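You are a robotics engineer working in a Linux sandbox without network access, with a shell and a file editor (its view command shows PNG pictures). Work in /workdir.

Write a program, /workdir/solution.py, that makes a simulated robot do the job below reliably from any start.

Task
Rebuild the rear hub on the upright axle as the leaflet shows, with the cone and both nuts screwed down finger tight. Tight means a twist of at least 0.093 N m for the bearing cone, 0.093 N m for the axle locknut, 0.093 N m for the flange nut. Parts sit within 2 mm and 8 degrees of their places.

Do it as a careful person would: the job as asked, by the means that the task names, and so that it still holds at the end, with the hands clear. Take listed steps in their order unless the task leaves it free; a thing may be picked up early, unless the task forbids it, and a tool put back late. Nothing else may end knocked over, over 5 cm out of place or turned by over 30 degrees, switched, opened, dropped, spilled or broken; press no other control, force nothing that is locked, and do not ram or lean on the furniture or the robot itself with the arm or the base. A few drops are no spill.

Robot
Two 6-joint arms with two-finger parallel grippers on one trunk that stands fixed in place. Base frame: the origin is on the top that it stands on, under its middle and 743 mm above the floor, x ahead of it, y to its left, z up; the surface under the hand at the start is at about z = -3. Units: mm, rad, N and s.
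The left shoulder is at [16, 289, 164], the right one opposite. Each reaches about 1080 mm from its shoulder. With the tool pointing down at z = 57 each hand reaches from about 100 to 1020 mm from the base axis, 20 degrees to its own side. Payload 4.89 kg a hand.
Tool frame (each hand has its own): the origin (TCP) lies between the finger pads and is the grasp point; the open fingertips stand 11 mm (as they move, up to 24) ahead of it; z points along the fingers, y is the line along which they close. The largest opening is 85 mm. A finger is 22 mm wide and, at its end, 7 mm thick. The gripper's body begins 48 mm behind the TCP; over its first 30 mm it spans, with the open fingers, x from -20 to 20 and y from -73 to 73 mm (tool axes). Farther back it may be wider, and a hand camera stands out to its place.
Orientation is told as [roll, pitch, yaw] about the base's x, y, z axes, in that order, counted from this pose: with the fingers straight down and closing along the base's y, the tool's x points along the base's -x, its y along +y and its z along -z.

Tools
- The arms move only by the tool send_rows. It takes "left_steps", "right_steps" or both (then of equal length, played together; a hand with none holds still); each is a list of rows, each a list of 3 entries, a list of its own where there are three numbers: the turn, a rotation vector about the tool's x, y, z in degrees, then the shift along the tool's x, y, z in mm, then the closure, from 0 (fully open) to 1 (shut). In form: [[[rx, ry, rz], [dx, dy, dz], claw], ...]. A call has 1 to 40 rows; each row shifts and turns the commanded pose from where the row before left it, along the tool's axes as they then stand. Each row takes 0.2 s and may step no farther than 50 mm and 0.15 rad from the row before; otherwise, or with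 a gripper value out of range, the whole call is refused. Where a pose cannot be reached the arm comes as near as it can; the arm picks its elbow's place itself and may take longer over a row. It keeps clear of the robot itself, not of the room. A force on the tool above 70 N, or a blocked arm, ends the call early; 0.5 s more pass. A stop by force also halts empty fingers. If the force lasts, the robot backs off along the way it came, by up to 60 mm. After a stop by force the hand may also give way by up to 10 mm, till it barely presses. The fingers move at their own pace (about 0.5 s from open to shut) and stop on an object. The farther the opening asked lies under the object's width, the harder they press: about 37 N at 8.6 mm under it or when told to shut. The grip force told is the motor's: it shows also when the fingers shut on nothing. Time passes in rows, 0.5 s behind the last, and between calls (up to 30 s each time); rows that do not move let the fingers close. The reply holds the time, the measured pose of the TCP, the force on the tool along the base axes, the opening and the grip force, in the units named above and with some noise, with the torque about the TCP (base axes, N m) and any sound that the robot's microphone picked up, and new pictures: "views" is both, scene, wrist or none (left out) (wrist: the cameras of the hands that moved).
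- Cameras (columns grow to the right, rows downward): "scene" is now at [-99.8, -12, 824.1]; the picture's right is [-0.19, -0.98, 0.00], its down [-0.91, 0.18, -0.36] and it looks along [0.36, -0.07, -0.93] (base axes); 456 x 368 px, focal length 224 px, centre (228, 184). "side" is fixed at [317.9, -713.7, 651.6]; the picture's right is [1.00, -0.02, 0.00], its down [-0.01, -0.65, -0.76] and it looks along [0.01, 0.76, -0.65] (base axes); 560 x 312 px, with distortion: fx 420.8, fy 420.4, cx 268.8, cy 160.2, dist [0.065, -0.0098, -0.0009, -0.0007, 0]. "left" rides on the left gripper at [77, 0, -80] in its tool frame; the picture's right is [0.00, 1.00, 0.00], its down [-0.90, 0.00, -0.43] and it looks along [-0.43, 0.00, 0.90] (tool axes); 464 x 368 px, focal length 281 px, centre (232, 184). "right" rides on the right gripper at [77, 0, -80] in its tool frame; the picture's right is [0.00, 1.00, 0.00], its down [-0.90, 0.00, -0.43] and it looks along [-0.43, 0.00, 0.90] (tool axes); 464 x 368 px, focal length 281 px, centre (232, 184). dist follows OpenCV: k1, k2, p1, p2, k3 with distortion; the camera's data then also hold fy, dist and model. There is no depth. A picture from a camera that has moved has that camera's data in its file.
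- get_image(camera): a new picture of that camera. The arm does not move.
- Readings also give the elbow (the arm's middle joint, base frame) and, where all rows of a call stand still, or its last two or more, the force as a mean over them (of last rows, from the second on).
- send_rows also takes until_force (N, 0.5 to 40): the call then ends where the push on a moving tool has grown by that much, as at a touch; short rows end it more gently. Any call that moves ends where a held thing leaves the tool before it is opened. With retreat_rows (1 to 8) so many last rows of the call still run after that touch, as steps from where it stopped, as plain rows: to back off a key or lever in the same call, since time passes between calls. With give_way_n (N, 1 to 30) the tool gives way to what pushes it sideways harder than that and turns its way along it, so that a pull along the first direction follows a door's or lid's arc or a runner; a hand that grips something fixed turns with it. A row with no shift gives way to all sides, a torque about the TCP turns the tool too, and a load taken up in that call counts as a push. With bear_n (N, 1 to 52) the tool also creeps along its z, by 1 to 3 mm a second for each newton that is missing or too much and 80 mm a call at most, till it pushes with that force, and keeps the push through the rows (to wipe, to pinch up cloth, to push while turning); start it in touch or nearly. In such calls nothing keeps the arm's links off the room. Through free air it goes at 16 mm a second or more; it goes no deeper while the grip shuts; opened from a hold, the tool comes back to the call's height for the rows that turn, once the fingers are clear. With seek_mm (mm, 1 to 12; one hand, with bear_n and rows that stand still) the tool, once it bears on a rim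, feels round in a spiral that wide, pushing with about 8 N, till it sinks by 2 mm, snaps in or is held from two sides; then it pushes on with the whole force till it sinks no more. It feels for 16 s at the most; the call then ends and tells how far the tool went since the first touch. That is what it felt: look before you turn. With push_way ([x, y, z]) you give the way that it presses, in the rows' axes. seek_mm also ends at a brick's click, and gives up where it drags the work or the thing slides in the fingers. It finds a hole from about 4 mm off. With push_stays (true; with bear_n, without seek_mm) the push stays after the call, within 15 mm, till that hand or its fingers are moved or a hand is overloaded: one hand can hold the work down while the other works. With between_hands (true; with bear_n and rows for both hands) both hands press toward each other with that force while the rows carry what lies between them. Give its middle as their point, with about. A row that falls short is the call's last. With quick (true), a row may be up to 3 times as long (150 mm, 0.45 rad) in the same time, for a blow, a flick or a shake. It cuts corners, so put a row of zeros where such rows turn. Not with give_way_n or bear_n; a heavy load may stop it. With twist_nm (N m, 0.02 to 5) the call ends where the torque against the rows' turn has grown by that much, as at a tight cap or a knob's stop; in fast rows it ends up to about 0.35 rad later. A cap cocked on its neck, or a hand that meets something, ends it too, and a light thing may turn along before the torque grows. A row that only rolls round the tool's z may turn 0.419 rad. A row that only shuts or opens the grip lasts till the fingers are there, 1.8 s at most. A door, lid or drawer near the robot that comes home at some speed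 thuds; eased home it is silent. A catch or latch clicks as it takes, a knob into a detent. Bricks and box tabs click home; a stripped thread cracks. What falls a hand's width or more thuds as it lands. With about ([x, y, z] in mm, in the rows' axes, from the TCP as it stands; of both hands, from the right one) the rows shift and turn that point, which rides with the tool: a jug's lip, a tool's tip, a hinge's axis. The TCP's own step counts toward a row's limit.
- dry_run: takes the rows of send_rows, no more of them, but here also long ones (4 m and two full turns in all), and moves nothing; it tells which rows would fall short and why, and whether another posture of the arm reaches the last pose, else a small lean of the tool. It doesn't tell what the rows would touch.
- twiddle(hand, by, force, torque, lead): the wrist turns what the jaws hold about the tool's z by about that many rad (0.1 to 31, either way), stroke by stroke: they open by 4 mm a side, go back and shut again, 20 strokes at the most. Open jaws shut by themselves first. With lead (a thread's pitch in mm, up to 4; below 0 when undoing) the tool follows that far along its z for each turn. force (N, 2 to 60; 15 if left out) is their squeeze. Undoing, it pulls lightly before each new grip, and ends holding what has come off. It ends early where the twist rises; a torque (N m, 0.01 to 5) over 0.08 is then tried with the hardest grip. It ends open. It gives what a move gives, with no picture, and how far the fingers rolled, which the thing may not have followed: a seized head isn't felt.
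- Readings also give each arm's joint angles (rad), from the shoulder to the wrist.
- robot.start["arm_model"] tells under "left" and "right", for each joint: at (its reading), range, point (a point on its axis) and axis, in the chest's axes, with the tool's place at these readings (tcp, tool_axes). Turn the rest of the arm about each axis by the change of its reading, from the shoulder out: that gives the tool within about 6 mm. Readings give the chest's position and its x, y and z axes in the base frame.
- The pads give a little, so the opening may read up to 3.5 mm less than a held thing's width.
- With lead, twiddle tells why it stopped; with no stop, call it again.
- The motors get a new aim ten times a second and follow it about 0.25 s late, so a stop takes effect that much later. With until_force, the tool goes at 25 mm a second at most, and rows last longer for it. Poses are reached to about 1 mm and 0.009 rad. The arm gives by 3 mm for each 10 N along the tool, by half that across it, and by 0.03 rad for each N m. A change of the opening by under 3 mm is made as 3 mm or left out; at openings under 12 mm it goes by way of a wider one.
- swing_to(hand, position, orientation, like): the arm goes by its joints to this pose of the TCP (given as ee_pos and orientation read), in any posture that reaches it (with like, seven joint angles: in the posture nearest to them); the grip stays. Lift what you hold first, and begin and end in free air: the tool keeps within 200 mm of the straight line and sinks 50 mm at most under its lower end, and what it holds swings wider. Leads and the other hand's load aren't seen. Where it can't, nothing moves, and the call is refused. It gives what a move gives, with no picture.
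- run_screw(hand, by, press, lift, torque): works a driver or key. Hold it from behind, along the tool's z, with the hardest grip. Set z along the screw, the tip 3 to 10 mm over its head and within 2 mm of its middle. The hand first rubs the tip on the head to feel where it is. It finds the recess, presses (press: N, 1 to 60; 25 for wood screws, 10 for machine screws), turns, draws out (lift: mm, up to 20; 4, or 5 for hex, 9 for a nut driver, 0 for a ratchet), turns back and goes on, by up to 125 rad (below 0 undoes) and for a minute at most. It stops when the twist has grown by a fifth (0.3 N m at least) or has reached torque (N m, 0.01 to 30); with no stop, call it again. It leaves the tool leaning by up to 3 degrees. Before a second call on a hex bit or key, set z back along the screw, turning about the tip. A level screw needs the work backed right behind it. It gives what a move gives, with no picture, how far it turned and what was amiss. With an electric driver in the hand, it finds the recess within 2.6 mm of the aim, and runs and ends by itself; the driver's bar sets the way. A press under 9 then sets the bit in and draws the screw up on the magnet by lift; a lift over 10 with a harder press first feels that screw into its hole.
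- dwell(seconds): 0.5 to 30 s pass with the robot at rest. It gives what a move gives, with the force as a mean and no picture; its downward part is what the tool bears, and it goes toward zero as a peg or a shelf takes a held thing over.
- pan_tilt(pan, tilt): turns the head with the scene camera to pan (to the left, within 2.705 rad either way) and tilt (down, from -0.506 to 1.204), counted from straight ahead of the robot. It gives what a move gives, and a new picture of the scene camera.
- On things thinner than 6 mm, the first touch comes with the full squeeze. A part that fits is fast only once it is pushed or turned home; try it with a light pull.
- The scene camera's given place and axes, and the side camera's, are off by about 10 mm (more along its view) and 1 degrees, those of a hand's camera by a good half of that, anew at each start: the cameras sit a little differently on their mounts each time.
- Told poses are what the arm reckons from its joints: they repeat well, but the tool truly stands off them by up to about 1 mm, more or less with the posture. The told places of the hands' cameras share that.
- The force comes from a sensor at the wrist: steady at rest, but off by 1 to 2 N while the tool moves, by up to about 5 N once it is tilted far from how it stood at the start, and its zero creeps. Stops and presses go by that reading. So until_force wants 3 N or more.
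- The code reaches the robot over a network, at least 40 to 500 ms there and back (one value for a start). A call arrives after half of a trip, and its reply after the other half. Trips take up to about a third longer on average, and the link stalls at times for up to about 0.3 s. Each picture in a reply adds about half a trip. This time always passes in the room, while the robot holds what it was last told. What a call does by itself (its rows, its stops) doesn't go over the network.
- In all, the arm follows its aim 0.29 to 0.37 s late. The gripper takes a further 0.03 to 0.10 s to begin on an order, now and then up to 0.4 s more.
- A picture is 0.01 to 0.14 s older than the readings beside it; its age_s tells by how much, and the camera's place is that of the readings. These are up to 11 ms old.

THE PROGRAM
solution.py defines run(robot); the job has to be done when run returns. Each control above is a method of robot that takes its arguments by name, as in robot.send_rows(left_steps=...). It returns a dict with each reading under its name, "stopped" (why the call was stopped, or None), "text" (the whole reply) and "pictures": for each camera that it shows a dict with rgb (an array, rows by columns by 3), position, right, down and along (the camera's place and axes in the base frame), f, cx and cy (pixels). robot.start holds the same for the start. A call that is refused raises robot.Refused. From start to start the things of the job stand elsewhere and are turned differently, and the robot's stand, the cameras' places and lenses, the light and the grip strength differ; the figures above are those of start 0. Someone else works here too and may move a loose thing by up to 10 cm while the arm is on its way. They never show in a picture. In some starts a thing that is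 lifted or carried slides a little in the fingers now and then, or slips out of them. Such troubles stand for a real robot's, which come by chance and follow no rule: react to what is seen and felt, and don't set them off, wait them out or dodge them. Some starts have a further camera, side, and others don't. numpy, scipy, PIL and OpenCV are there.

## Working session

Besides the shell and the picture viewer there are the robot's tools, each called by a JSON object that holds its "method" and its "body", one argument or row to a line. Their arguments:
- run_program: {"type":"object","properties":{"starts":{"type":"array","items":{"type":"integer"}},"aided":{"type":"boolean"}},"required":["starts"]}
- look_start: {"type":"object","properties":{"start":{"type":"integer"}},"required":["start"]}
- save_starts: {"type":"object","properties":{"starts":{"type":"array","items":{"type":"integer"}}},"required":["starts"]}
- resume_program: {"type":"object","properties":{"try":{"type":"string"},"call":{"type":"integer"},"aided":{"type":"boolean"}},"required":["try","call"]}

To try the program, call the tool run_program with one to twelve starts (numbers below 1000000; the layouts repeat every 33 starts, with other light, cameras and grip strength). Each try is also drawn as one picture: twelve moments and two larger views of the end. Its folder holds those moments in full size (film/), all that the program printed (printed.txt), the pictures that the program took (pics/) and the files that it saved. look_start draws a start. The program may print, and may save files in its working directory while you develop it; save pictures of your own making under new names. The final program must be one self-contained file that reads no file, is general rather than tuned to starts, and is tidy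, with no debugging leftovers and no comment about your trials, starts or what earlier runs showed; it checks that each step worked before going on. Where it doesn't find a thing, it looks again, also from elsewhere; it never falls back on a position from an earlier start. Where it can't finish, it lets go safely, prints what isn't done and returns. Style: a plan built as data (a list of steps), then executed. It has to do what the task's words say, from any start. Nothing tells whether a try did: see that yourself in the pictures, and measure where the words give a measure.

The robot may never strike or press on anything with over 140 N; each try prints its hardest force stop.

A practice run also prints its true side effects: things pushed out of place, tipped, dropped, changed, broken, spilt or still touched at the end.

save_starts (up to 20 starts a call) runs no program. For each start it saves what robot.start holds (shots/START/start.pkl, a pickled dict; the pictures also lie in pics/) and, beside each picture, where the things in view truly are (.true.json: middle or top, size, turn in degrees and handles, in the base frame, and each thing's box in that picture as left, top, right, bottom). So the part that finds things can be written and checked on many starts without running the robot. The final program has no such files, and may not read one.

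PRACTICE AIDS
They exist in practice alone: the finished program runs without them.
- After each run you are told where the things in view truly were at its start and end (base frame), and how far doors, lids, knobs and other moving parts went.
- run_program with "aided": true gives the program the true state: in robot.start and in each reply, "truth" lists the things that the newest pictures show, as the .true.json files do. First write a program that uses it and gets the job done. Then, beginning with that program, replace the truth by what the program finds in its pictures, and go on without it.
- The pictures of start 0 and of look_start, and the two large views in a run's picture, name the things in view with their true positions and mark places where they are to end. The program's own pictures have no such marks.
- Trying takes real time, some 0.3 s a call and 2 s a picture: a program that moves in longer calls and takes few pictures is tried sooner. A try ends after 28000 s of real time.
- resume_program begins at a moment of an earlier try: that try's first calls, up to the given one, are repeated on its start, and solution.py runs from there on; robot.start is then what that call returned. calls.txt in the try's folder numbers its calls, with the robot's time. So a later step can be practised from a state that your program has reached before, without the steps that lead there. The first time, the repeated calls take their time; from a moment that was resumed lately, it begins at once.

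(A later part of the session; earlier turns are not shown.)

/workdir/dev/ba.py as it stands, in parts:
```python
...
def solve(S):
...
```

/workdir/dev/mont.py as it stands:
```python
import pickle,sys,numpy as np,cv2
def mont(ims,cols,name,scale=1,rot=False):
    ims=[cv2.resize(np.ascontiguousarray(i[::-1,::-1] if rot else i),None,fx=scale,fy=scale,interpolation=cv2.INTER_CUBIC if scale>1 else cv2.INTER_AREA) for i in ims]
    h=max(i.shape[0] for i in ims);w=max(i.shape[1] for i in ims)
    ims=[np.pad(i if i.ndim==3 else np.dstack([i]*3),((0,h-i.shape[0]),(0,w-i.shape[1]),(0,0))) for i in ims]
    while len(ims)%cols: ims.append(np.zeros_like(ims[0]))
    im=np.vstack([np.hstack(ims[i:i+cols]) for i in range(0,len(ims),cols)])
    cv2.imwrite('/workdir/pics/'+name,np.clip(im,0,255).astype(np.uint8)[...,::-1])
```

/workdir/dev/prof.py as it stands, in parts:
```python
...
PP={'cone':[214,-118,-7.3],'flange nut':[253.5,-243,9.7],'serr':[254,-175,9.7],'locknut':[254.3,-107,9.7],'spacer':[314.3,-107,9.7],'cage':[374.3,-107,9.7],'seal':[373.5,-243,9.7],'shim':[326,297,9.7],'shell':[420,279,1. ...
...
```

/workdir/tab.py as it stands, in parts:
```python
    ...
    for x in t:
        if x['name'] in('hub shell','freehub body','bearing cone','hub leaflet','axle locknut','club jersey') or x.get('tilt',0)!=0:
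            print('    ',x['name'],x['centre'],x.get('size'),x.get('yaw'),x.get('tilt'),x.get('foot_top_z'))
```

View /workdir/runs/008_start9/film.png

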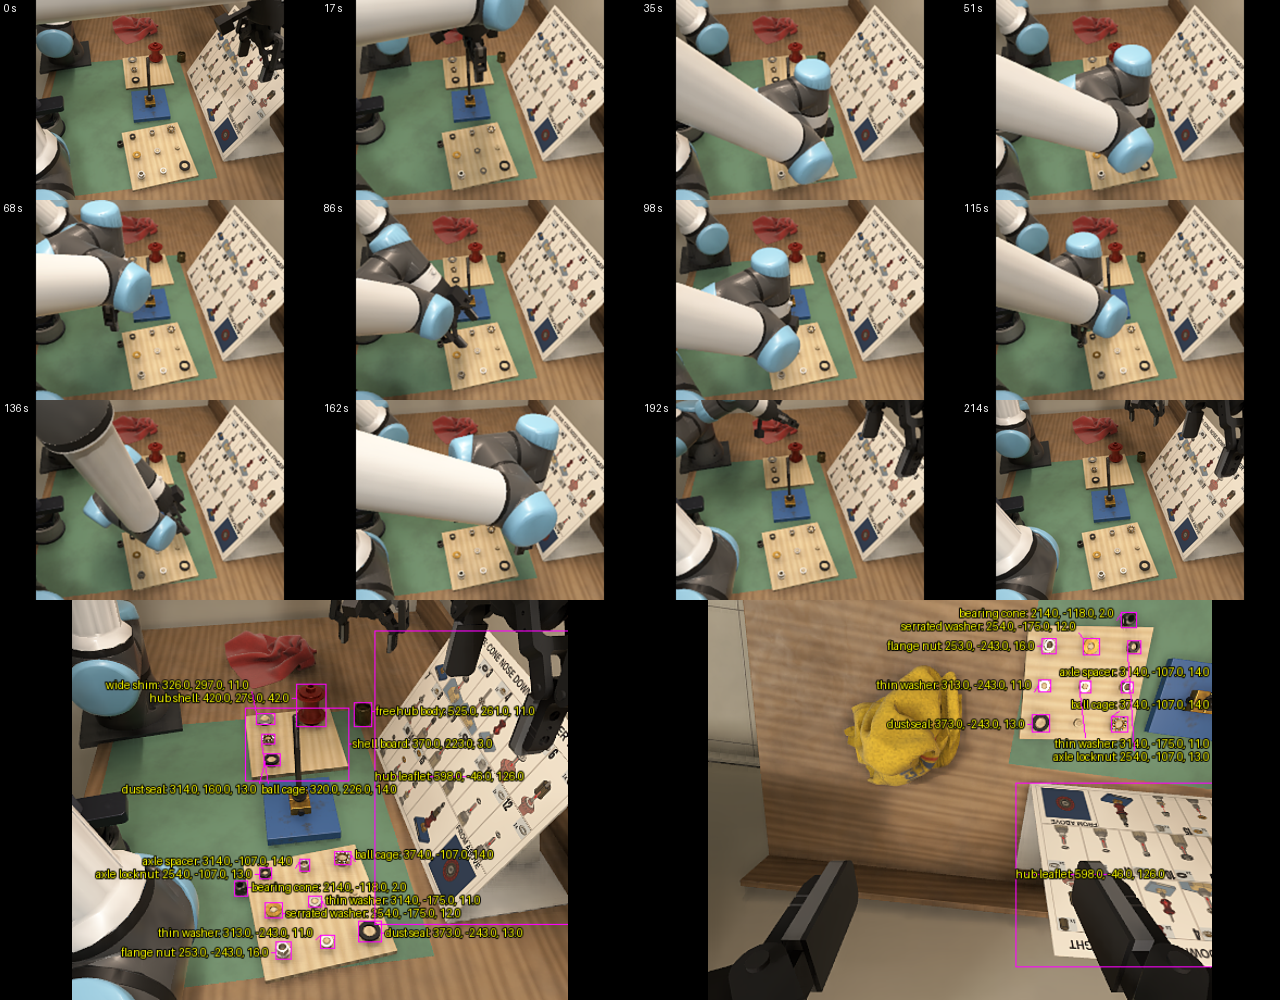

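```bash
mkdir -p /workdir/src; cd /workdir/src; cat > a_head.py <<'E'
"""Rebuilds a bicycle rear hub on its upright axle, in the order of the leaflet."""
from dataclasses import dataclass, field

import cv2
import numpy as np
from scipy import ndimage
from scipy.optimize import least_squares
from scipy.spatial.transform import Rotation

# ---------------------------------------------------------------- geometry

X, Y, UP = np.eye(3)
TOOL_DOWN = np.diag([-1.0, 1.0, -1.0])


def unit(v):
    return v / np.maximum(np.linalg.norm(v, axis=-1, keepdims=True), 1e-9)


def turn(rotvec):
    return cv2.Rodrigues(np.array(rotvec, float))[0]


def rotvec_of(rot):
    return Rotation.from_matrix(rot).as_rotvec()


def about(axis, degrees):
    return turn(axis * np.radians(degrees))


def heading(v):
    return np.degrees(np.arctan2(v[1], v[0]))


def wrap(degrees, period=360.0):
    return (degrees + period / 2) % period - period / 2


def flat(v):
    return v * [1.0, 1.0, 0.0]


def at_height(p, z):
    return np.array([p[0], p[1], z], float)


def facing(yaw, lean=0.0):
    """Tool axes with the fingers down; a positive lean lifts the camera's side."""
    return about(UP, yaw) @ about(Y, lean) @ TOOL_DOWN


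@dataclass
class Pose:
    pos: np.ndarray
    rot: np.ndarray = field(default_factory=lambda: np.eye(3))

    def __matmul__(self, other):
        return Pose(self.out(other.pos), self.rot @ other.rot)

    def out(self, points):
        return np.asarray(points) @ self.rot.T + self.pos

    def into(self, points):
        return (points - self.pos) @ self.rot

    def inverse(self):
        return Pose(-self.pos @ self.rot, self.rot.T)

    def shifted(self, by):
        return Pose(self.pos + by, self.rot)

    @property
    def axis(self):
        return self.rot[:, 2]

    @property
    def yaw(self):
        return heading(self.rot[:, 0])

    @property
    def tilt(self):
        return np.degrees(np.arccos(np.clip(self.rot[2, 2], -1, 1)))


E
cat > b_shapes.py <<'E'
# ---------------------------------------------------------------- shapes


class Wire:
    """Straight edges, each given by its two ends."""

    centre = np.zeros(3)

    def __init__(self, edges, per_edge):
        a, b = np.array(edges, float).transpose(1, 0, 2)
        share = np.linspace(0.1, 0.9, per_edge)[:, None, None]
        self.points = (a + share * (b - a)).reshape(-1, 3)
        self.tangents = np.tile(unit(b - a), (per_edge, 1))

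    def outline(self, eye):
        return self.points, self.tangents


class Slab(Wire):
    """The top of a rectangular plate."""

    def __init__(self, half_x, half_y, height):
        self.half, self.height = np.array([half_x, half_y]), height
        corners = [(half_x * i, half_y * j, 0) for i, j in ((1, 1), (-1, 1), (-1, -1), (1, -1))]
        super().__init__(list(zip(corners, corners[1:] + corners[:1])), 30)


class Solid:
    """A turned part, given by its section: (radius, height) up the outside, then down the bore.

    Radii equal to `flats` are half the width across a hexagon.
    """

    def __init__(self, outside, bore, flats=None):
        self.outside, self.flats = np.array(outside, float), flats
        self.section = np.array(outside + bore, float)
        self.radius, self.height = self.outside.max(0)
        self.centre = UP * self.height / 2
        self.filled = np.zeros((int(self.height * 5) + 4, int(self.radius * 5) + 4), np.uint8)
        cv2.fillPoly(self.filled, [np.round(self.section * 5 + [0, 1]).astype(np.int32)], 1)
        self.filled = cv2.erode(self.filled, np.ones((3, 3)))
        rims = [self.rim(r, h) for r, h in self.section if r > 0]
        self.rims = [np.vstack(column) for column in zip(*rims)]

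    def rim(self, radius, height):
        count = 6 * int(np.clip(radius * 0.8, 4, 10))
        angle = (np.arange(count) + 0.5) * 2 * np.pi / count
        normal = np.round(angle * 3 / np.pi) * np.pi / 3 if radius == self.flats else angle
        reach = radius / np.cos(angle - normal)
        return (np.c_[reach * np.cos(angle), reach * np.sin(angle), np.full(count, height)],
                np.c_[-np.sin(normal), np.cos(normal), np.zeros(count)])

    def flanks(self, eye):
        """The lines along which the outer walls turn away from the eye."""
        away, bearing = max(np.hypot(eye[0], eye[1]), 1e-6), np.arctan2(eye[1], eye[0])
        for (r0, h0), (r1, h1) in zip(self.outside, self.outside[1:]):
            if h1 - h0 < 2.5:
                continue
            cosine = (r0 + (r1 - r0) * (eye[2] - h0) / (h1 - h0)) / away
            if abs(cosine) >= 1:
                continue
            count = int(min((h1 - h0) * away / np.linalg.norm(eye), 30)) + 1
            for angle in bearing + np.arccos(cosine) * np.array([1, -1]):
                scale = 1.0
                if r0 == r1 == self.flats:
                    angle, scale = (np.floor(angle * 3 / np.pi) + 0.5) * np.pi / 3, 2 / np.sqrt(3)
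                out = scale * np.array([np.cos(angle), np.sin(angle), 0])
                a, b = r0 * out + h0 * UP, r1 * out + h1 * UP
                yield a + (np.arange(count)[:, None] + 0.5) / count * (b - a), np.tile(unit(b - a), (count, 1))

    def hides(self, points, eye):
        reach = np.geomspace(0.3, 2 * self.radius + self.height, 36)
        ray = points[:, None] + unit(eye - points)[:, None] * reach[:, None]
        row = np.clip(np.round(ray[..., 2] * 5 + 1), 0, self.filled.shape[0] - 1).astype(int)
        col = np.clip(np.round(np.hypot(ray[..., 0], ray[..., 1]) * 5), 0, self.filled.shape[1] - 1).astype(int)
        return self.filled[row, col].any(1)

    def outline(self, eye):
        points, tangents = (np.vstack(column) for column in zip(self.rims, *self.flanks(eye)))
        seen = ~self.hides(points, eye)
        return points[seen], tangents[seen]


def ring(radius, bore, height, flats=None):
    return Solid([(radius, 0), (radius, height)], [(bore, height), (bore, 0)], flats)


BOARD = Slab(90, 100, 9.0)
PLATE = Slab(60, 70, 18.0)
AXLE_HEIGHT = 201.0
AXLE_END = Solid([(4.5, 0), (4.5, 60)], [(0, 60), (0, 0)])
FINGERTIPS = Wire([edge for s in (1, -1) for edge in (
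    [(11, 43.5 * s, 8), (11, 49 * s, 8)], [(11, 42.7 * s, 8), (-11, 42.7 * s, 8)])], 10)

SHAPES = dict(
    seal=ring(14.5, 9.0, 5.0),
    cage=Solid([(10, 0), (13, 2.8), (7.6, 6.2)], [(6.8, 6.2), (6.8, 0)]),
    shell=Solid([(22, 0), (22, 6), (28.5, 6), (28.5, 9), (16, 16), (16, 54), (28.5, 61), (28.5, 64), (22, 64), (22, 70), (9.2, 70), (9.2, 80)], [(5.3, 80), (5.3, 10), (14, 10), (14, 0)]),
    shim=ring(18.5, 10.0, 1.8),
    freehub=Solid([(17.5, 0), (17.5, 36)], [(14, 36), (14, 30), (5.3, 30), (5.3, 8), (9.7, 8), (9.7, 0)]),
    cone=Solid([(6, 0), (7.5, 3.3), (9.5, 3.5), (8.5, 4.6), (8.5, 17.6)], [(4.8, 17.6), (4.8, 0)]),
    spacer=ring(7.5, 5.3, 8.0),
    washer=ring(8.5, 5.0, 1.8),
    locknut=ring(8.5, 4.8, 6.0, flats=8.5),
    serrated=ring(11.5, 5.0, 2.5),
    flange=Solid([(10, 0), (10, 1.6), (7.5, 2.2), (7.5, 11)], [(4.8, 11), (4.8, 0)], flats=7.5),
)

E
cat > c_vision.py <<'E'
# ---------------------------------------------------------------- pictures

# A hand camera's right, down and along in the tool's axes, as the robot tells them.
TOLD_CAMERA_AXES = Rotation.from_matrix(
    [[0.0019, -0.9027, -0.4302], [1.0, 0.00145, 0.0014], [-0.00065, -0.4302, 0.9027]]).as_matrix()


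def finger_length(opening):
    """How far the fingertips stand ahead of the TCP."""
    return float(np.interp(opening, [0, 17, 25, 40, 60, 72, 85], [24, 24, 23.6, 22.3, 18.8, 15.5, 11]))


def sample(image, pixels, order=cv2.INTER_LINEAR):
    pixels = pixels.astype(np.float32)
    return cv2.remap(image, pixels[..., 0], pixels[..., 1], order, borderMode=cv2.BORDER_REPLICATE)


class View:
    """One picture of a hand camera. `mount` is the correction of its told place (mm, mrad)."""

    def __init__(self, picture, tcp, opening, mount):
        axes = Rotation.from_matrix(np.array([picture[k] for k in ("right", "down", "along")]).T).as_matrix()
        self.told = Pose(np.array(picture["position"], float), axes)
        self.tool = Pose(tcp, axes @ TOLD_CAMERA_AXES.T)
        self.focal, self.middle = picture["f"], np.array([picture["cx"], picture["cy"]]) - 0.5
        self.rgb = np.asarray(picture["rgb"], np.float32)
        self.remount(mount)
        self.clear = self.not_fingers(opening)
        smooth = cv2.GaussianBlur(self.rgb, (0, 0), 0.6)
        self.dx, self.dy = (cv2.Scharr(smooth, -1, *way, scale=1 / 32) for way in ((1, 0), (0, 1)))
        xx, yy, xy = (self.dx ** 2).sum(2), (self.dy ** 2).sum(2), (self.dx * self.dy).sum(2)
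        self.grain = float(np.sqrt(np.median(xx + yy))) + 0.3
        self.flow = np.dstack([xx - yy, 2 * xy]) * (self.clear / (xx + yy + (3 * self.grain) ** 2))[..., None]

    def remount(self, mount):
        self.camera = self.told @ Pose(mount[:3], turn(mount[3:] / 1000))

    def not_fingers(self, opening):
        clear = np.zeros(self.rgb.shape[:2], np.float32)
        clear[2:-2, 2:-2] = 1
        tip, inner = finger_length(opening) - 2, opening / 2
        for xs, ys, zs in (((-12, 12), (inner - 0.7, inner + 9), (tip - 40, tip)),
                           ((-9, 9), (inner, inner + 18), (tip - 40, tip - 3)),
                           ((-21, 21), (min(inner, 12), 76), (-48, tip - 36))):
            for side in (1, -1):
                box = self.project(self.tool.out([(x, side * y, z) for x in xs for y in ys for z in zs]))
                cv2.fillConvexPoly(clear, cv2.convexHull(np.round(box).astype(np.int32)), 0)
        return clear

    def project(self, points):
        local = self.camera.into(points)
        return local[..., :2] / np.maximum(local[..., 2:], 1.0) * self.focal + self.middle

    def onto(self, pixels, z):
        slope = (np.asarray(pixels) - self.middle) / self.focal
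        ray = np.concatenate([slope, np.ones_like(slope[..., :1])], -1) @ self.camera.rot.T
        return self.camera.pos + ray * (z - self.camera.pos[2]) / np.minimum(ray[..., 2:], -1e-3)

    def trace(self, shape, pose):
        """The shape's visible edge points, with their pixels and their normals in the picture."""
        points, tangents = shape.outline(pose.into(self.camera.pos))
        pixels = self.project(pose.out(points))
        along = unit(self.project(pose.out(points + 0.05 * tangents)) - pixels)
        return points, pixels, along[:, ::-1] * [1, -1]

    def snap(self, shape, pose, reach, anywhere=False):
        """Edge points of the shape, the picture's edges near them, their normals, and how many were sought."""
        points, pixels, normals = self.trace(shape, pose)
        if not anywhere:
            seen = sample(self.clear, pixels[None])[0] > 0.99
            points, pixels, normals = points[seen], pixels[seen], normals[seen]
        if not len(points):
            return points, pixels, normals, 0
        steps = np.arange(-reach - 0.5, reach + 0.51, 0.5)
        line = pixels[:, None] + steps[:, None] * normals[:, None]
        dx, dy = (sample(image, line, cv2.INTER_CUBIC) for image in (self.dx, self.dy))
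        nx, ny = normals.T[..., None, None]
        across, along = np.linalg.norm(dx * nx + dy * ny, axis=2), np.linalg.norm(dy * nx - dx * ny, axis=2)
        before, here, after = across[:, :-2], across[:, 1:-1], across[:, 2:]
        peak = (here >= before) & (here > after) & (here > 1.5 * self.grain) & (here > 2 * along[:, 1:-1])
        best = (peak * np.sqrt(here) * np.exp(-(steps[1:-1] / reach) ** 2)).argmax(1)
        before, here, after, found = (a[np.arange(len(best)), best] for a in (before, here, after, peak))
        offset = steps[best + 1] + 0.25 * (before - after) / np.minimum(before - 2 * here + after, -1e-6)
        return points[found], (pixels + offset[:, None] * normals)[found], normals[found], len(points)

    def agreement(self, shape, pose, places):
        """How well the picture's edges run along the shape's, for the shape shifted to each place."""
        _, pixels, normals = self.trace(shape, pose)
        middle = pose.out(shape.centre)
        shifts = self.project(middle + places - pose.pos) - self.project(middle)
        flow = sample(self.flow, pixels + shifts[:, None])
        wanted = np.c_[normals[:, 0] ** 2 - normals[:, 1] ** 2, 2 * normals[:, 0] * normals[:, 1]]
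        return flow.reshape(len(places), -1) @ wanted.ravel().astype(np.float32) / len(pixels)


@dataclass
class Fit:
    pose: Pose
    match: float


def grid(reach, step, a=X, b=Y):
    ticks = np.arange(-round(reach / step), round(reach / step) + 1) * step
    return (ticks[:, None, None] * a + ticks[None, :, None] * b).reshape(-1, 3)


def slide(views, shape, pose, shifts):
    """The best of the shifted poses."""
    score = np.mean([view.agreement(shape, pose, pose.pos + shifts) for view in views], 0)
    return Fit(pose.shifted(shifts[score.argmax()]), float(score.max()))


def refine(views, shape, pose, slack, frame=np.eye(3), reaches=(3, 2, 1.5, 1.5)):
    """Pulls a shape onto the pictures' edges; the match is the share of its outline that lies on one.

    `slack` tells how far the pose may be off along and about the axes of `frame` (mm, degrees).
    """
    scale = np.r_[slack[:3], np.radians(slack[3:])]
    middle = pose.out(shape.centre)

    def moved(x):
        rot = turn(frame @ (x * scale)[3:]) @ pose.rot
        return Pose(middle + frame @ (x * scale)[:3] - rot @ shape.centre, rot)

    def misses(x):
        now = moved(x)
        return np.concatenate([((edges - view.project(now.out(points))) * normals).sum(1)
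                               for view, (points, edges, normals, _) in zip(views, snapped)])

    x = np.zeros(6)
    for reach in reaches:
        snapped = [view.snap(shape, moved(x), reach) for view in views]
        miss = misses(x)
        slope = np.array([(miss - misses(x + 1e-3 * way)) / 1e-3 for way in np.eye(6)])
        for _ in range(3):
            weight = 1 / (1 + (miss / (0.3 * reach)) ** 2)
            step = np.linalg.solve(slope * weight @ slope.T + np.eye(6), slope * weight @ miss - x)
            x, miss = x + step, miss - step @ slope
    sought = sum(entry[3] for entry in snapped)
    return Fit(moved(x), float(np.exp(-miss ** 2).sum() / max(sought, 30)))


def find_slab(view, slab, table, shade):
    """Where a plate lies that has more of `shade` than what is around it, or None."""
    step, ticks = 3.0, np.arange(-150, 151)
    half = np.round(slab.half / step).astype(int)
    image, middle = shade(cv2.GaussianBlur(view.rgb, (0, 0), 1.0) + 4), view.onto(view.middle * [1, 0.7], table + slab.height)
    best = Fit(None, 0.08)
    for yaw in range(-42, 43, 3):
        rot = about(UP, yaw)
        places = middle + step * (ticks[:, None, None] * rot[:, 0] + ticks[None, :, None] * rot[:, 1])
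        pixels = view.project(places)
        top, clear = sample(image, pixels), ndimage.minimum_filter(sample(view.clear, pixels), 5)
        sides = []
        for axis in (0, 1):
            rise = np.clip(np.roll(top, -2, axis) - np.roll(top, 2, axis), -0.4, 0.4) * clear
            rise = ndimage.uniform_filter1d(rise, 2 * half[1 - axis], 1 - axis)
            sides += [np.roll(rise, half[axis], axis), -np.roll(rise, -half[axis], axis)]
        score = np.sort(sides, 0)[:3].mean(0)
        if score.max() > best.match:
            best = Fit(Pose(places.reshape(-1, 3)[score.argmax()], rot), score.max())
    return best


def paleness(rgb):
    return np.log(rgb[..., 0])


def blueness(rgb):
    return np.log(rgb[..., 2] / rgb[..., 1])


def calibrate(views, board, anchor=1.0):
    """The camera's true seat on the hand and the board's pose, from the board's edges and the fingertips."""
    shifts = grid(12, 0.5, Y, np.array([0.77, 0, 0.64]))
    tips = max((Fit(shifts[score.argmax()] + depth, score.max())
                for depth in np.arange(-12, 13, 1.5)[:, None] * [-0.6, 0, 0.8]
                for score in [sum(view.finger_contrast(shifts + depth) for view in views)]), key=lambda fit: fit.match)
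    x = np.r_[-tips.pose @ TOLD_CAMERA_AXES, 0, 0, 0, board.pos, board.yaw]

    def apply(x):
        for view in views:
            view.remount(x[:6])
        return Pose(x[6:9], about(UP, x[9]))

    def misses(x):
        board = apply(x)
        return np.concatenate([x[:6] / 20] + [
            weight * ((edges - view.project(pose.out(points))) * normals).sum(1)
            for view, pair in zip(views, snapped)
            for weight, pose, (points, edges, normals, _) in zip((1, anchor), (board, view.tool), pair)])

    for reach in (10, 5, 2.5, 2):
        board = apply(x)
        snapped = [(view.snap(BOARD, board, reach), view.snap(FINGERTIPS, view.tool, 2.5, True)) for view in views]
        x = least_squares(misses, x, loss="cauchy", f_scale=reach / 6).x
    return x[:6], refine(views, BOARD, apply(x), np.zeros(6), reaches=(2,))


def finger_contrast(self, shifts):
    """How much darker the open fingertips are than what lies beside them, if shifted in the tool's axes."""
    points = FINGERTIPS.points
    outward = np.where(np.abs(FINGERTIPS.tangents[:, 1:2]) > 0.5, UP, -Y * np.sign(points[:, 1:2]))
    grey = np.log(self.rgb.mean(2) + 8)
    inside, outside = (sample(grey, self.project(self.tool.out(points + way * outward + shifts[:, None])))
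                       for way in (-0.8, 0.8))
    return np.minimum(outside - inside, 0.8).mean(1)


View.finger_contrast = finger_contrast

E
cd ../dev; cat > lib.py <<'E'
import glob,pickle,sys,time
from mont import mont
exec(''.join(open(f).read() for f in sorted(glob.glob('/workdir/src/[a-x]_*.py'))))
np.set_printoptions(precision=2,suppress=True,linewidth=200)
def draw(v,items,half=None,k=None,size=300,gamma=0.7,centre=None):
    sh,po=items[0]
    c=v.project(po.out(sh.centre)) if centre is None else v.project(centre)
    if half is None: half=int(np.abs(v.trace(sh,po)[1]-c).max()*1.3+4)
    k=size/(2*half)
    M=np.array([[-k,0,k*c[0]+size/2],[0,-k,k*c[1]+size/2]])
    im=cv2.warpAffine(v.rgb,M,(size,size),flags=cv2.INTER_CUBIC)
    im=(255*(np.clip(im,0,255)/255)**gamma).astype(np.uint8)
    for (sh,po),col in zip(items,[(0,255,255),(255,0,255),(255,255,0)]*9):
        for p in v.trace(sh,po)[1]@M[:,:2].T+M[:,2]: cv2.circle(im,(int(round(p[0])),int(round(p[1]))),1,col,-1)
    return im
E
cat > t1.py <<'E'
from lib import *
D=pickle.load(open('../runs/007_start9/shots.pkl','rb'))
D2=pickle.load(open('../runs/008_start9/shots.pkl','rb'))
from prof import PP
ims=[]
for n in D:
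    V=[View(s['pic'],s['p'],s['opening'],np.zeros(6)) for s in D[n]]
    t=time.time()
    b=find_slab(V[0],BOARD,-5,paleness); p=find_slab(V[0],PLATE,-5,blueness)
    print(b.pose.pos,b.pose.yaw,b.match,p.pose.pos,p.pose.yaw,p.match,time.time()-t)
    for an in (0.001,1):
        m,f=calibrate([V[0]]+V[4:10],b.pose,an); print(m,f.pose.pos,f.pose.yaw,f.match,time.time()-t)
    V=[View(s['pic'],s['p'],s['opening'],m) for s in D[n]]
    table=f.pose.pos[2]-9
    pl=refine(V[10:13]+V[:1],PLATE,p.pose,[9,9,5,0,0,5],reaches=(8,4,2,2)); print('plate',pl.pose.pos-UP*table,pl.pose.yaw,pl.match)
    for r in (4.3,4.5,4.7,4.9):
      AX=Solid([(r, 0), (r, 60)], [(0, 60), (0, 0)])
      for vv in (V[10:13],V[13:14]):
        a=refine(vv,AX,Pose(at_height(pl.pose.pos,table+141)),[3,3,3,0,0,0]); print(r,a.pose.pos+UP*(60-table),a.match)
    ims.append(draw(V[10],[(AXLE_END,a.pose)]))
    for tag,key in (('cone','cone'),('flange nut','flange'),('serr','serrated'),('locknut','locknut'),('spacer','spacer'),('cage','cage'),('seal','seal'),('shim','shim'),('shell','shell'),('freehub','freehub')):
        vv=[View(s['pic'],s['p'],s['opening'],m) for s in D2[n] if s['tag']==tag]
        if not vv: continue
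        if tag in('shell','freehub'): vv+=[View(s['pic'],s['p'],s['opening'],m) for s in D2[n][:2]]
        t=time.time()
        a=slide(vv,SHAPES[key],Pose(np.array(PP[tag])),grid(4,0.5)); f=refine(vv,SHAPES[key],a.pose,[2,2,2,0,0,10*(key in('locknut','flange'))],reaches=(4,3,2,2))
        print(tag,a.match,f.pose.pos-UP*table,f.pose.yaw,f.match,time.time()-t)
        ims+=[draw(v,[(SHAPES[key],f.pose)]) for v in (vv[1:3] if n=='right' else vv[2:4])]
mont(ims,6,'a.png')
E
python3 t1.py
```

```text
[370.42 224.62   4.  ] -3.0000000000000004 0.30891618 [339.9   28.97  13.  ] -6.000000000000001 0.3911284 0.7241182327270508
[-3.5  -3.26 -4.34 -2.41  4.31 -1.29] [369.8  222.85   1.55] -4.971150021063701 0.8939395777522706 2.3723883628845215
[-2.47 -3.92 -5.5  -5.44  1.66 -2.89] [369.76 222.97   2.37] -4.939679217614265 0.8500047527903803 4.083999395370483
plate [337.76  23.38  16.49] -6.762736004539948 0.7876122789046168
4.3 [336.21  24.03 201.22] 0.42715181941436714
4.3 [333.53  26.98 201.81] 0.47393690746009487
4.5 [335.63  24.55 201.84] 0.5637566851749689
4.5 [334.61  26.54 201.57] 0.6019416132906538
4.7 [336.13  24.56 200.85] 0.7068694707610725
4.7 [335.56  25.87 201.41] 0.6655989587813735
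4.9 [336.32  24.56 200.23] 0.7793026044397792
4.9 [338.82  24.09 200.88] 0.6765820628035041
shim 0.41323843598365784 [325.84 297.31  15.51] 0.0 0.6455998417880994 0.014211654663085938
shell 0.3821309804916382 [417.88 278.55   9.37] 0.0 0.47689634348305665 0.06901931762695312
freehub 0.2283412516117096 [523.64 260.77  -1.69] 0.0 0.37420306865271646 0.03335261344909668
[ 313.13 -171.64    4.  ] 0.0 0.3917712 [335.61  24.76  13.  ] -6.000000000000001 0.3820924 0.6052677631378174
[-0.68 -0.78 -2.76 -5.54 -2.22 -7.97] [ 314.27 -174.92    1.51] -0.035856482509838306 0.9697989187516826 2.096245765686035
[-0.22 -1.35 -2.85 -7.22 -4.09 -4.76] [ 314.22 -174.83    1.48] -0.24602628650055294 0.959352787803334 3.6833584308624268
plate [338.77  24.74  15.52] -6.688850637256826 0.8728410584284557
4.3 [336.24  25.65 202.75] 0.4850075296371272
4.3 [342.16  28.11 200.91] 0.40531283797685763
4.5 [336.82  25.75 201.67] 0.6136151579514275
4.5 [335.47  24.86 201.74] 0.6442305397109203
4.7 [337.22  25.77 200.83] 0.7299921643743006
4.7 [337.57  26.09 201.3 ] 0.6692479609304253
4.9 [337.39  25.76 203.33] 0.6439399568966461
4.9 [340.22  27.61 200.8 ] 0.687033988410122
cone 0.48071661591529846 [ 214.94 -116.07   -0.05] 0.0 0.5520612080322329 0.016989946365356445
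flange nut 0.615210771560669 [ 254.81 -241.95   17.07] 1.0991418312758108 0.6125593307600763 0.017484426498413086
serr 0.6557926535606384 [ 254.51 -173.27   17.55] 0.0 0.6343395693709881 0.01446986198425293
locknut 0.6147722601890564 [ 255.81 -105.97   16.86] 1.2163567797208699 0.6230329929628666 0.013227462768554688
spacer 0.6721499562263489 [ 314.5  -105.54   17.22] 0.0 0.5919408105461137 0.013303518295288086
cage 0.45428571105003357 [ 374.47 -106.05   16.88] 0.0 0.4338490245974845 0.016423940658569336
seal 0.520051896572113 [ 372.57 -242.52   18.29] 0.0 0.5601491605505529 0.016314029693603516
```

View /workdir/pics/a.png

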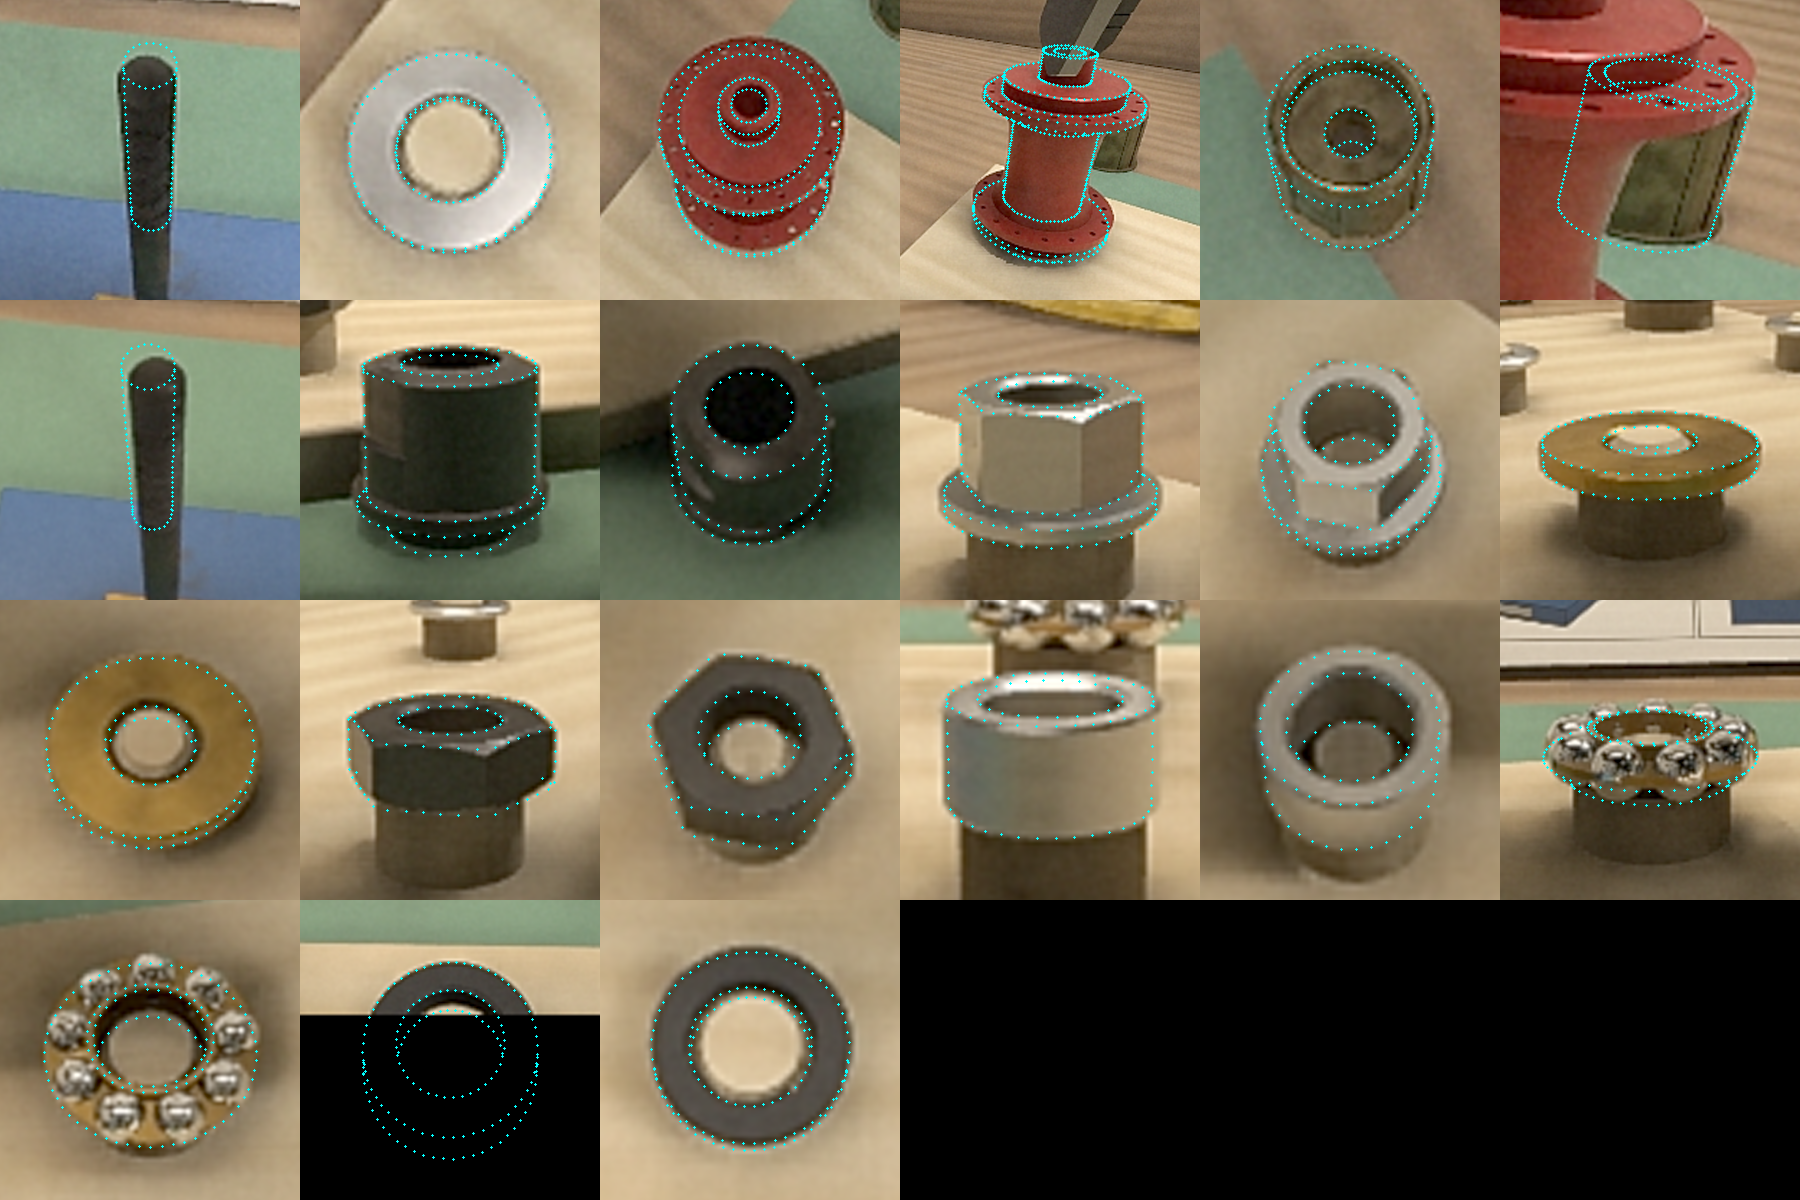

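```bash
cd /workdir/src; sed -i 's/PLATE = Slab(60, 70, 18.0)/PLATE = Slab(60, 70, 16.0)/; s/AXLE_END = Solid(.*/AXLE_END = Solid([(4.8, 0), (4.8, 59.6)], [(0, 60), (0, 0)])/' b_shapes.py
cat > d_hand.py <<'E'
# ---------------------------------------------------------------- hands


class Trouble(Exception):
    """A step did not go as it should."""


class Hand:
    def __init__(self, robot, name, side):
        self.robot, self.name, self.side = robot, name, side
        self.mount = np.zeros(6)
        self.read(robot.start)
        self.aim = self.pose
        self.asked = min(self.opening, 85.0)

    def read(self, reply):
        def told(key):
            return np.array(reply[f"{self.name}_{key}"], float)

        self.reply = reply
        self.pose = Pose(told("ee_pos"), Rotation.from_euler("xyz", told("orientation")).as_matrix() @ TOOL_DOWN)
        self.force, self.torque, self.joints = told("wrist_force"), told("wrist_torque"), told("joint angles")
        self.opening, self.squeeze = float(told("opening")), float(told("finger_force"))
        return reply

    def follow(self, path, rest=0, **options):
        """Runs through the poses of `path`; returns why the call was stopped, or None."""
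        closure = float(np.clip(1 - self.asked / 85, 0, 1))
        path = list(path) + [path[-1] if path else self.aim] * rest
        for first in range(0, len(path), 40):
            rows = []
            for pose in path[first:first + 40]:
                step, self.aim = self.aim.inverse() @ pose, pose
                rows.append([np.degrees(rotvec_of(step.rot)).round(5).tolist(), step.pos.round(4).tolist(), closure])
            stopped = self.read(self.robot.send_rows(**{self.name + "_steps": rows}, **options))["stopped"]
            lag = self.aim.inverse() @ self.pose
            if stopped or np.linalg.norm(lag.pos) > 5 or np.linalg.norm(rotvec_of(lag.rot)) > 0.04:
                self.aim = self.pose
                return stopped or "fell short"
        return None

    def line(self, goal, step=45.0, start=None):
        """A straight path that starts and ends gently."""
        start = start or self.aim
        shift, swing = goal.pos - start.pos, rotvec_of(goal.rot @ start.rot.T)
        count = int(np.ceil(np.pi / 2 * max(np.linalg.norm(shift) / step, np.linalg.norm(swing) / 0.145, 0.1)))
        shares = (1 - np.cos(np.pi * np.arange(1, count + 1) / count)) / 2
        return [Pose(start.pos + s * shift, turn(s * swing) @ start.rot) for s in shares]

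    def move(self, *goals, step=45.0, **options):
        path = []
        for goal in goals:
            path += self.line(goal, step, path[-1] if path else None)
        stopped = self.follow(path, **options)
        if stopped:
            raise Trouble(f"the {self.name} hand did not get to its place: {stopped}")

    def feel(self, shift, force=4.0, step=2.0):
        """Moves in a straight line until something is touched; tells whether it was."""
        count = max(1, int(np.ceil(np.linalg.norm(shift) / step)))
        return self.follow([self.aim.shifted(shift * i / count) for i in range(1, count + 1)], until_force=force)

    def jaws(self, opening):
        self.asked = opening
        self.follow([], rest=2)

    def look(self, *goals):
        self.move(*goals, rest=2, views="wrist")
        return View(self.reply["pictures"][self.name], self.pose.pos, self.opening, self.mount)


E
cat > y_log.py <<'E'

import pickle
np.set_printoptions(precision=2, suppress=True, linewidth=200)
LOG = []
_look = Hand.look
def _logged_look(self, *goals, **k):
    v = _look(self, *goals, **k)
    LOG.append(dict(hand=self.name, pic=self.reply["pictures"][self.name], p=self.pose.pos, opening=self.opening, mount=self.mount.copy(), truth=self.reply.get("truth"), tag=TAG[0], t=self.reply["clock"]))
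    v.index = len(LOG) - 1
    return v
Hand.look = _logged_look
TAG = [""]
OUT = open("log.txt", "w")
def log(*a):
    print(*[round(float(x), 2) if isinstance(x, (float, np.floating)) else x for x in a], file=OUT, flush=True)
_read = Hand.read
CALLS = [-2]
def _logged_read(self, reply):
    r = _read(self, reply)
    CALLS[0] += 1
    extra = [l for l in reply["text"].split("\n") if not l.startswith(("clock", "left_", "right_", "chest", "head", "left joints", "right joints", "pictures"))]
    log("   #", CALLS[0], self.name[0], reply["clock"], self.pose.pos, "F", self.force, "Tz", self.torque[2], "o", self.opening, self.squeeze, *extra)
    return r
Hand.read = _logged_read
def dump():
    pickle.dump(LOG, open("shots.pkl", "wb"))
E
cat > ../dev/e1.py <<'E'

def survey(h):
    sg=h.side
    V=[h.look(Pose(np.array([230,sg*150,330.]),facing(0)))]
    b=find_slab(V[0],BOARD,-5,paleness).pose; p=find_slab(V[0],PLATE,-5,blueness).pose
    for yaw in (-70,0,70): V.append(h.look(Pose(at_height(b.pos,240),facing(yaw))))
    V.append(h.look(Pose(at_height(b.pos-30*X+sg*30*Y,160),facing(0))))
    for an in (0.001,1):
        h.mount,f=calibrate(V,b,an); log('mount',h.mount,f.pose.pos,f.pose.yaw,f.match)
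    h.board=f.pose; h.table=f.pose.pos[2]-9
    h.plate=refine(V,PLATE,Pose(at_height(p.pos,h.table+16),p.rot),[9,9,0,0,0,5],reaches=(8,4,2,2)).pose
    h.axle=Pose(at_height(h.plate.pos,h.table+141))
    h.move(Pose(at_height(h.aim.pos,260),facing(0)))
    V=[h.look(Pose(h.axle.pos+[0,y,105],facing(0))) for y in (-30,30)]
    f=slide(V,AXLE_END,h.axle,grid(5,0.4)); f=refine(V,AXLE_END,f.pose,[2,2,2,0,0,0]); h.axle=f.pose
    log('axle',f.pose.pos+UP*(60-h.table),f.match,'plate',h.plate.pos)

def do(h,key,pos,width,tip_h,down,yaw=0,lift=0):
    """tip_h: fingertips' height over the part's foot"""
    TAG[0]=key; S=SHAPES[key]; log('=====',key)
    R=facing(h.board.yaw+yaw); pose=Pose(pos,h.board.rot)
    h.asked=85
    top=pos+UP*S.height
    h.move(Pose(at_height(h.aim.pos,max(260,h.aim.pos[2])),R),Pose(at_height(pos,260),R))
    V=[h.look(Pose(top+UP*50+R@[0,y,0],R)) for y in (-20,20)]
    f=slide(V,S,pose,grid(5,0.5)); f=refine(V,S,f.pose,[2,2,0.3,0,0,0]); log('part',f.pose.pos-pos,f.match); pose=f.pose
    g=Pose(pose.pos+UP*(tip_h+finger_length(width)),R)
    h.asked=min(85,width+14); h.move(g.shifted(UP*(S.height-tip_h+8)),rest=2)
    log('feel',h.feel(g.pos-h.aim.pos,6,4))
    h.jaws(width-8)
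    held=h.pose.inverse()@pose; log('held',held.pos); held.pos[1]=0
    h.move(g.shifted(UP*20),step=6)
    v=h.look(g.shifted(UP*60)); f=refine([v],S,v.tool@held,[2,2,0,0,0,0]); log('in hand',v.tool.into(f.pose.pos),f.match)
    tip=h.axle.pos+UP*60
    over=lambda dz:Pose(tip+UP*dz-R@held.pos,R)
    v=h.look(Pose(at_height(h.aim.pos,over(30).pos[2]),R),over(30))
    f=refine([v],S,v.tool@held,[2,2,0,0,0,0]); log('in hand',v.tool.into(f.pose.pos),f.match)
    f=refine([v],AXLE_END,h.axle,[2,2,0,0,0,0]); log('axle again',f.pose.pos-h.axle.pos,f.match)
    h.move(over(7),rest=1)
    for dz in (5,3,1.5):
        err=tip+UP*dz-h.pose.out(held.pos); h.move(h.aim.shifted(err*[.7,.7,1]),rest=1); log('err',tip-h.pose.out(held.pos))
    h.look()
    s=h.feel(-UP*6,4,0.7); log('enter',s,tip-h.pose.out(held.pos))
    if not s:
        s=h.feel(-UP*(down-4.5),4,2); log('down',s,tip-h.pose.out(held.pos))
    h.look()
    return held

def release(h,width):
    h.jaws(width+10); h.follow([],rest=3); h.asked=85
    tip=h.axle.pos+UP*60
    h.look(Pose(tip+UP*45,h.aim.rot))
    show(h)

def show(h):
    tip=h.axle.pos+UP*60
    for t in h.reply['truth']:
        if np.linalg.norm(np.array(t['centre'][:2])-tip[:2])<40: log(t['name'],np.array(t['centre'])-at_height(tip,h.table),t['tilt'],t['yaw'],np.array(t['foot_top_z'])-h.table)

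def run(robot):
  try:
    L,Rh=Hand(robot,'left',1),Hand(robot,'right',-1)
    T={t['name']:t for t in robot.start['truth']}
    park=lambda h:h.move(Pose(at_height(h.aim.pos,350),facing(0)),Pose(np.array([330,h.side*400,350.]),facing(0)))
    park(Rh); L.move(Pose(at_height(L.aim.pos,350),facing(0)))
    h=L; survey(h)
    peg=lambda x,y,z=8:h.board.out([x,y,z])
    do(h,'seal',peg(-50,-68),29,-2,55); release(h,29)
    do(h,'cage',peg(-50,-2),26,-2,55); release(h,26)
    do(h,'shell',peg(45,60,0),18.4,71,135); release(h,19)
    do(h,'shim',peg(-50,70),37,-3,55); release(h,37)
    do(h,'freehub',at_height(T['freehub body']['centre'],h.table),35,20,85); release(h,36)
    park(L); h=Rh; survey(h)
    do(h,'cage',peg(60,68),26,-2,42); release(h,26)
    do(h,'cone',at_height(T['bearing cone']['centre'],h.table),17,10,45)
    log('STATE',repr(h.mount.tolist()),h.axle.pos.tolist(),h.board.pos.tolist(),h.board.yaw)
    show(h)
  finally: dump()
E
cat > ../dev/build.sh <<'E'
#!/bin/bash
cd /workdir; cat src/[a-x]_*.py src/y_log.py "$@" > solution.py; python3 -m py_compile solution.py
E
chmod +x ../dev/build.sh; ../dev/build.sh dev/e1.py
```

```text
(no output)
```

{"method": "run_program", "body": {
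  "starts": [5],
  "aided": true
}}

```text
start 5: the program ran to its end; ended at 336 s after 155 calls; force stops 0; side effects: wh cone is still touched; picture: runs/009_start5/film.png
truly, at the start (base frame, mm): hub shell middle [397.0, 200.0, 48.0], turned -101.0 degrees; freehub body middle [163.0, 106.0, 17.0], turned 68.0 degrees; wide shim middle [305.0, 228.0, 17.0], turned -101.0 degrees; ball cage middle [291.0, 157.0, 19.0], turned -101.0 degrees; dust seal middle [279.0, 93.0, 19.0], turned -101.0 degrees; ball cage middle [336.0, -203.0, 19.0], turned -99.0 degrees; dust seal middle [315.0, -337.0, 19.0], turned -99.0 degrees; axle spacer middle [277.0, -193.0, 20.0], turned -99.0 degrees; thin washer middle [266.0, -260.0, 17.0], turned -99.0 degrees; thin washer middle [256.0, -328.0, 17.0], turned -99.0 degrees; serrated washer middle [207.0, -251.0, 17.0], turned -99.0 degrees; bearing cone middle [160.0, -133.0, 8.0], turned 121.0 degrees; axle locknut middle [218.0, -184.0, 19.0], turned -99.0 degrees; flange nut middle [197.0, -318.0, 22.0], turned -99.0 degrees; hub leaflet middle [565.0, -63.0, 132.0], turned -97.0 degrees; nut board middle [266.0, -260.0, 9.0], turned -99.0 degrees
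truly, at the end (base frame, mm):
```

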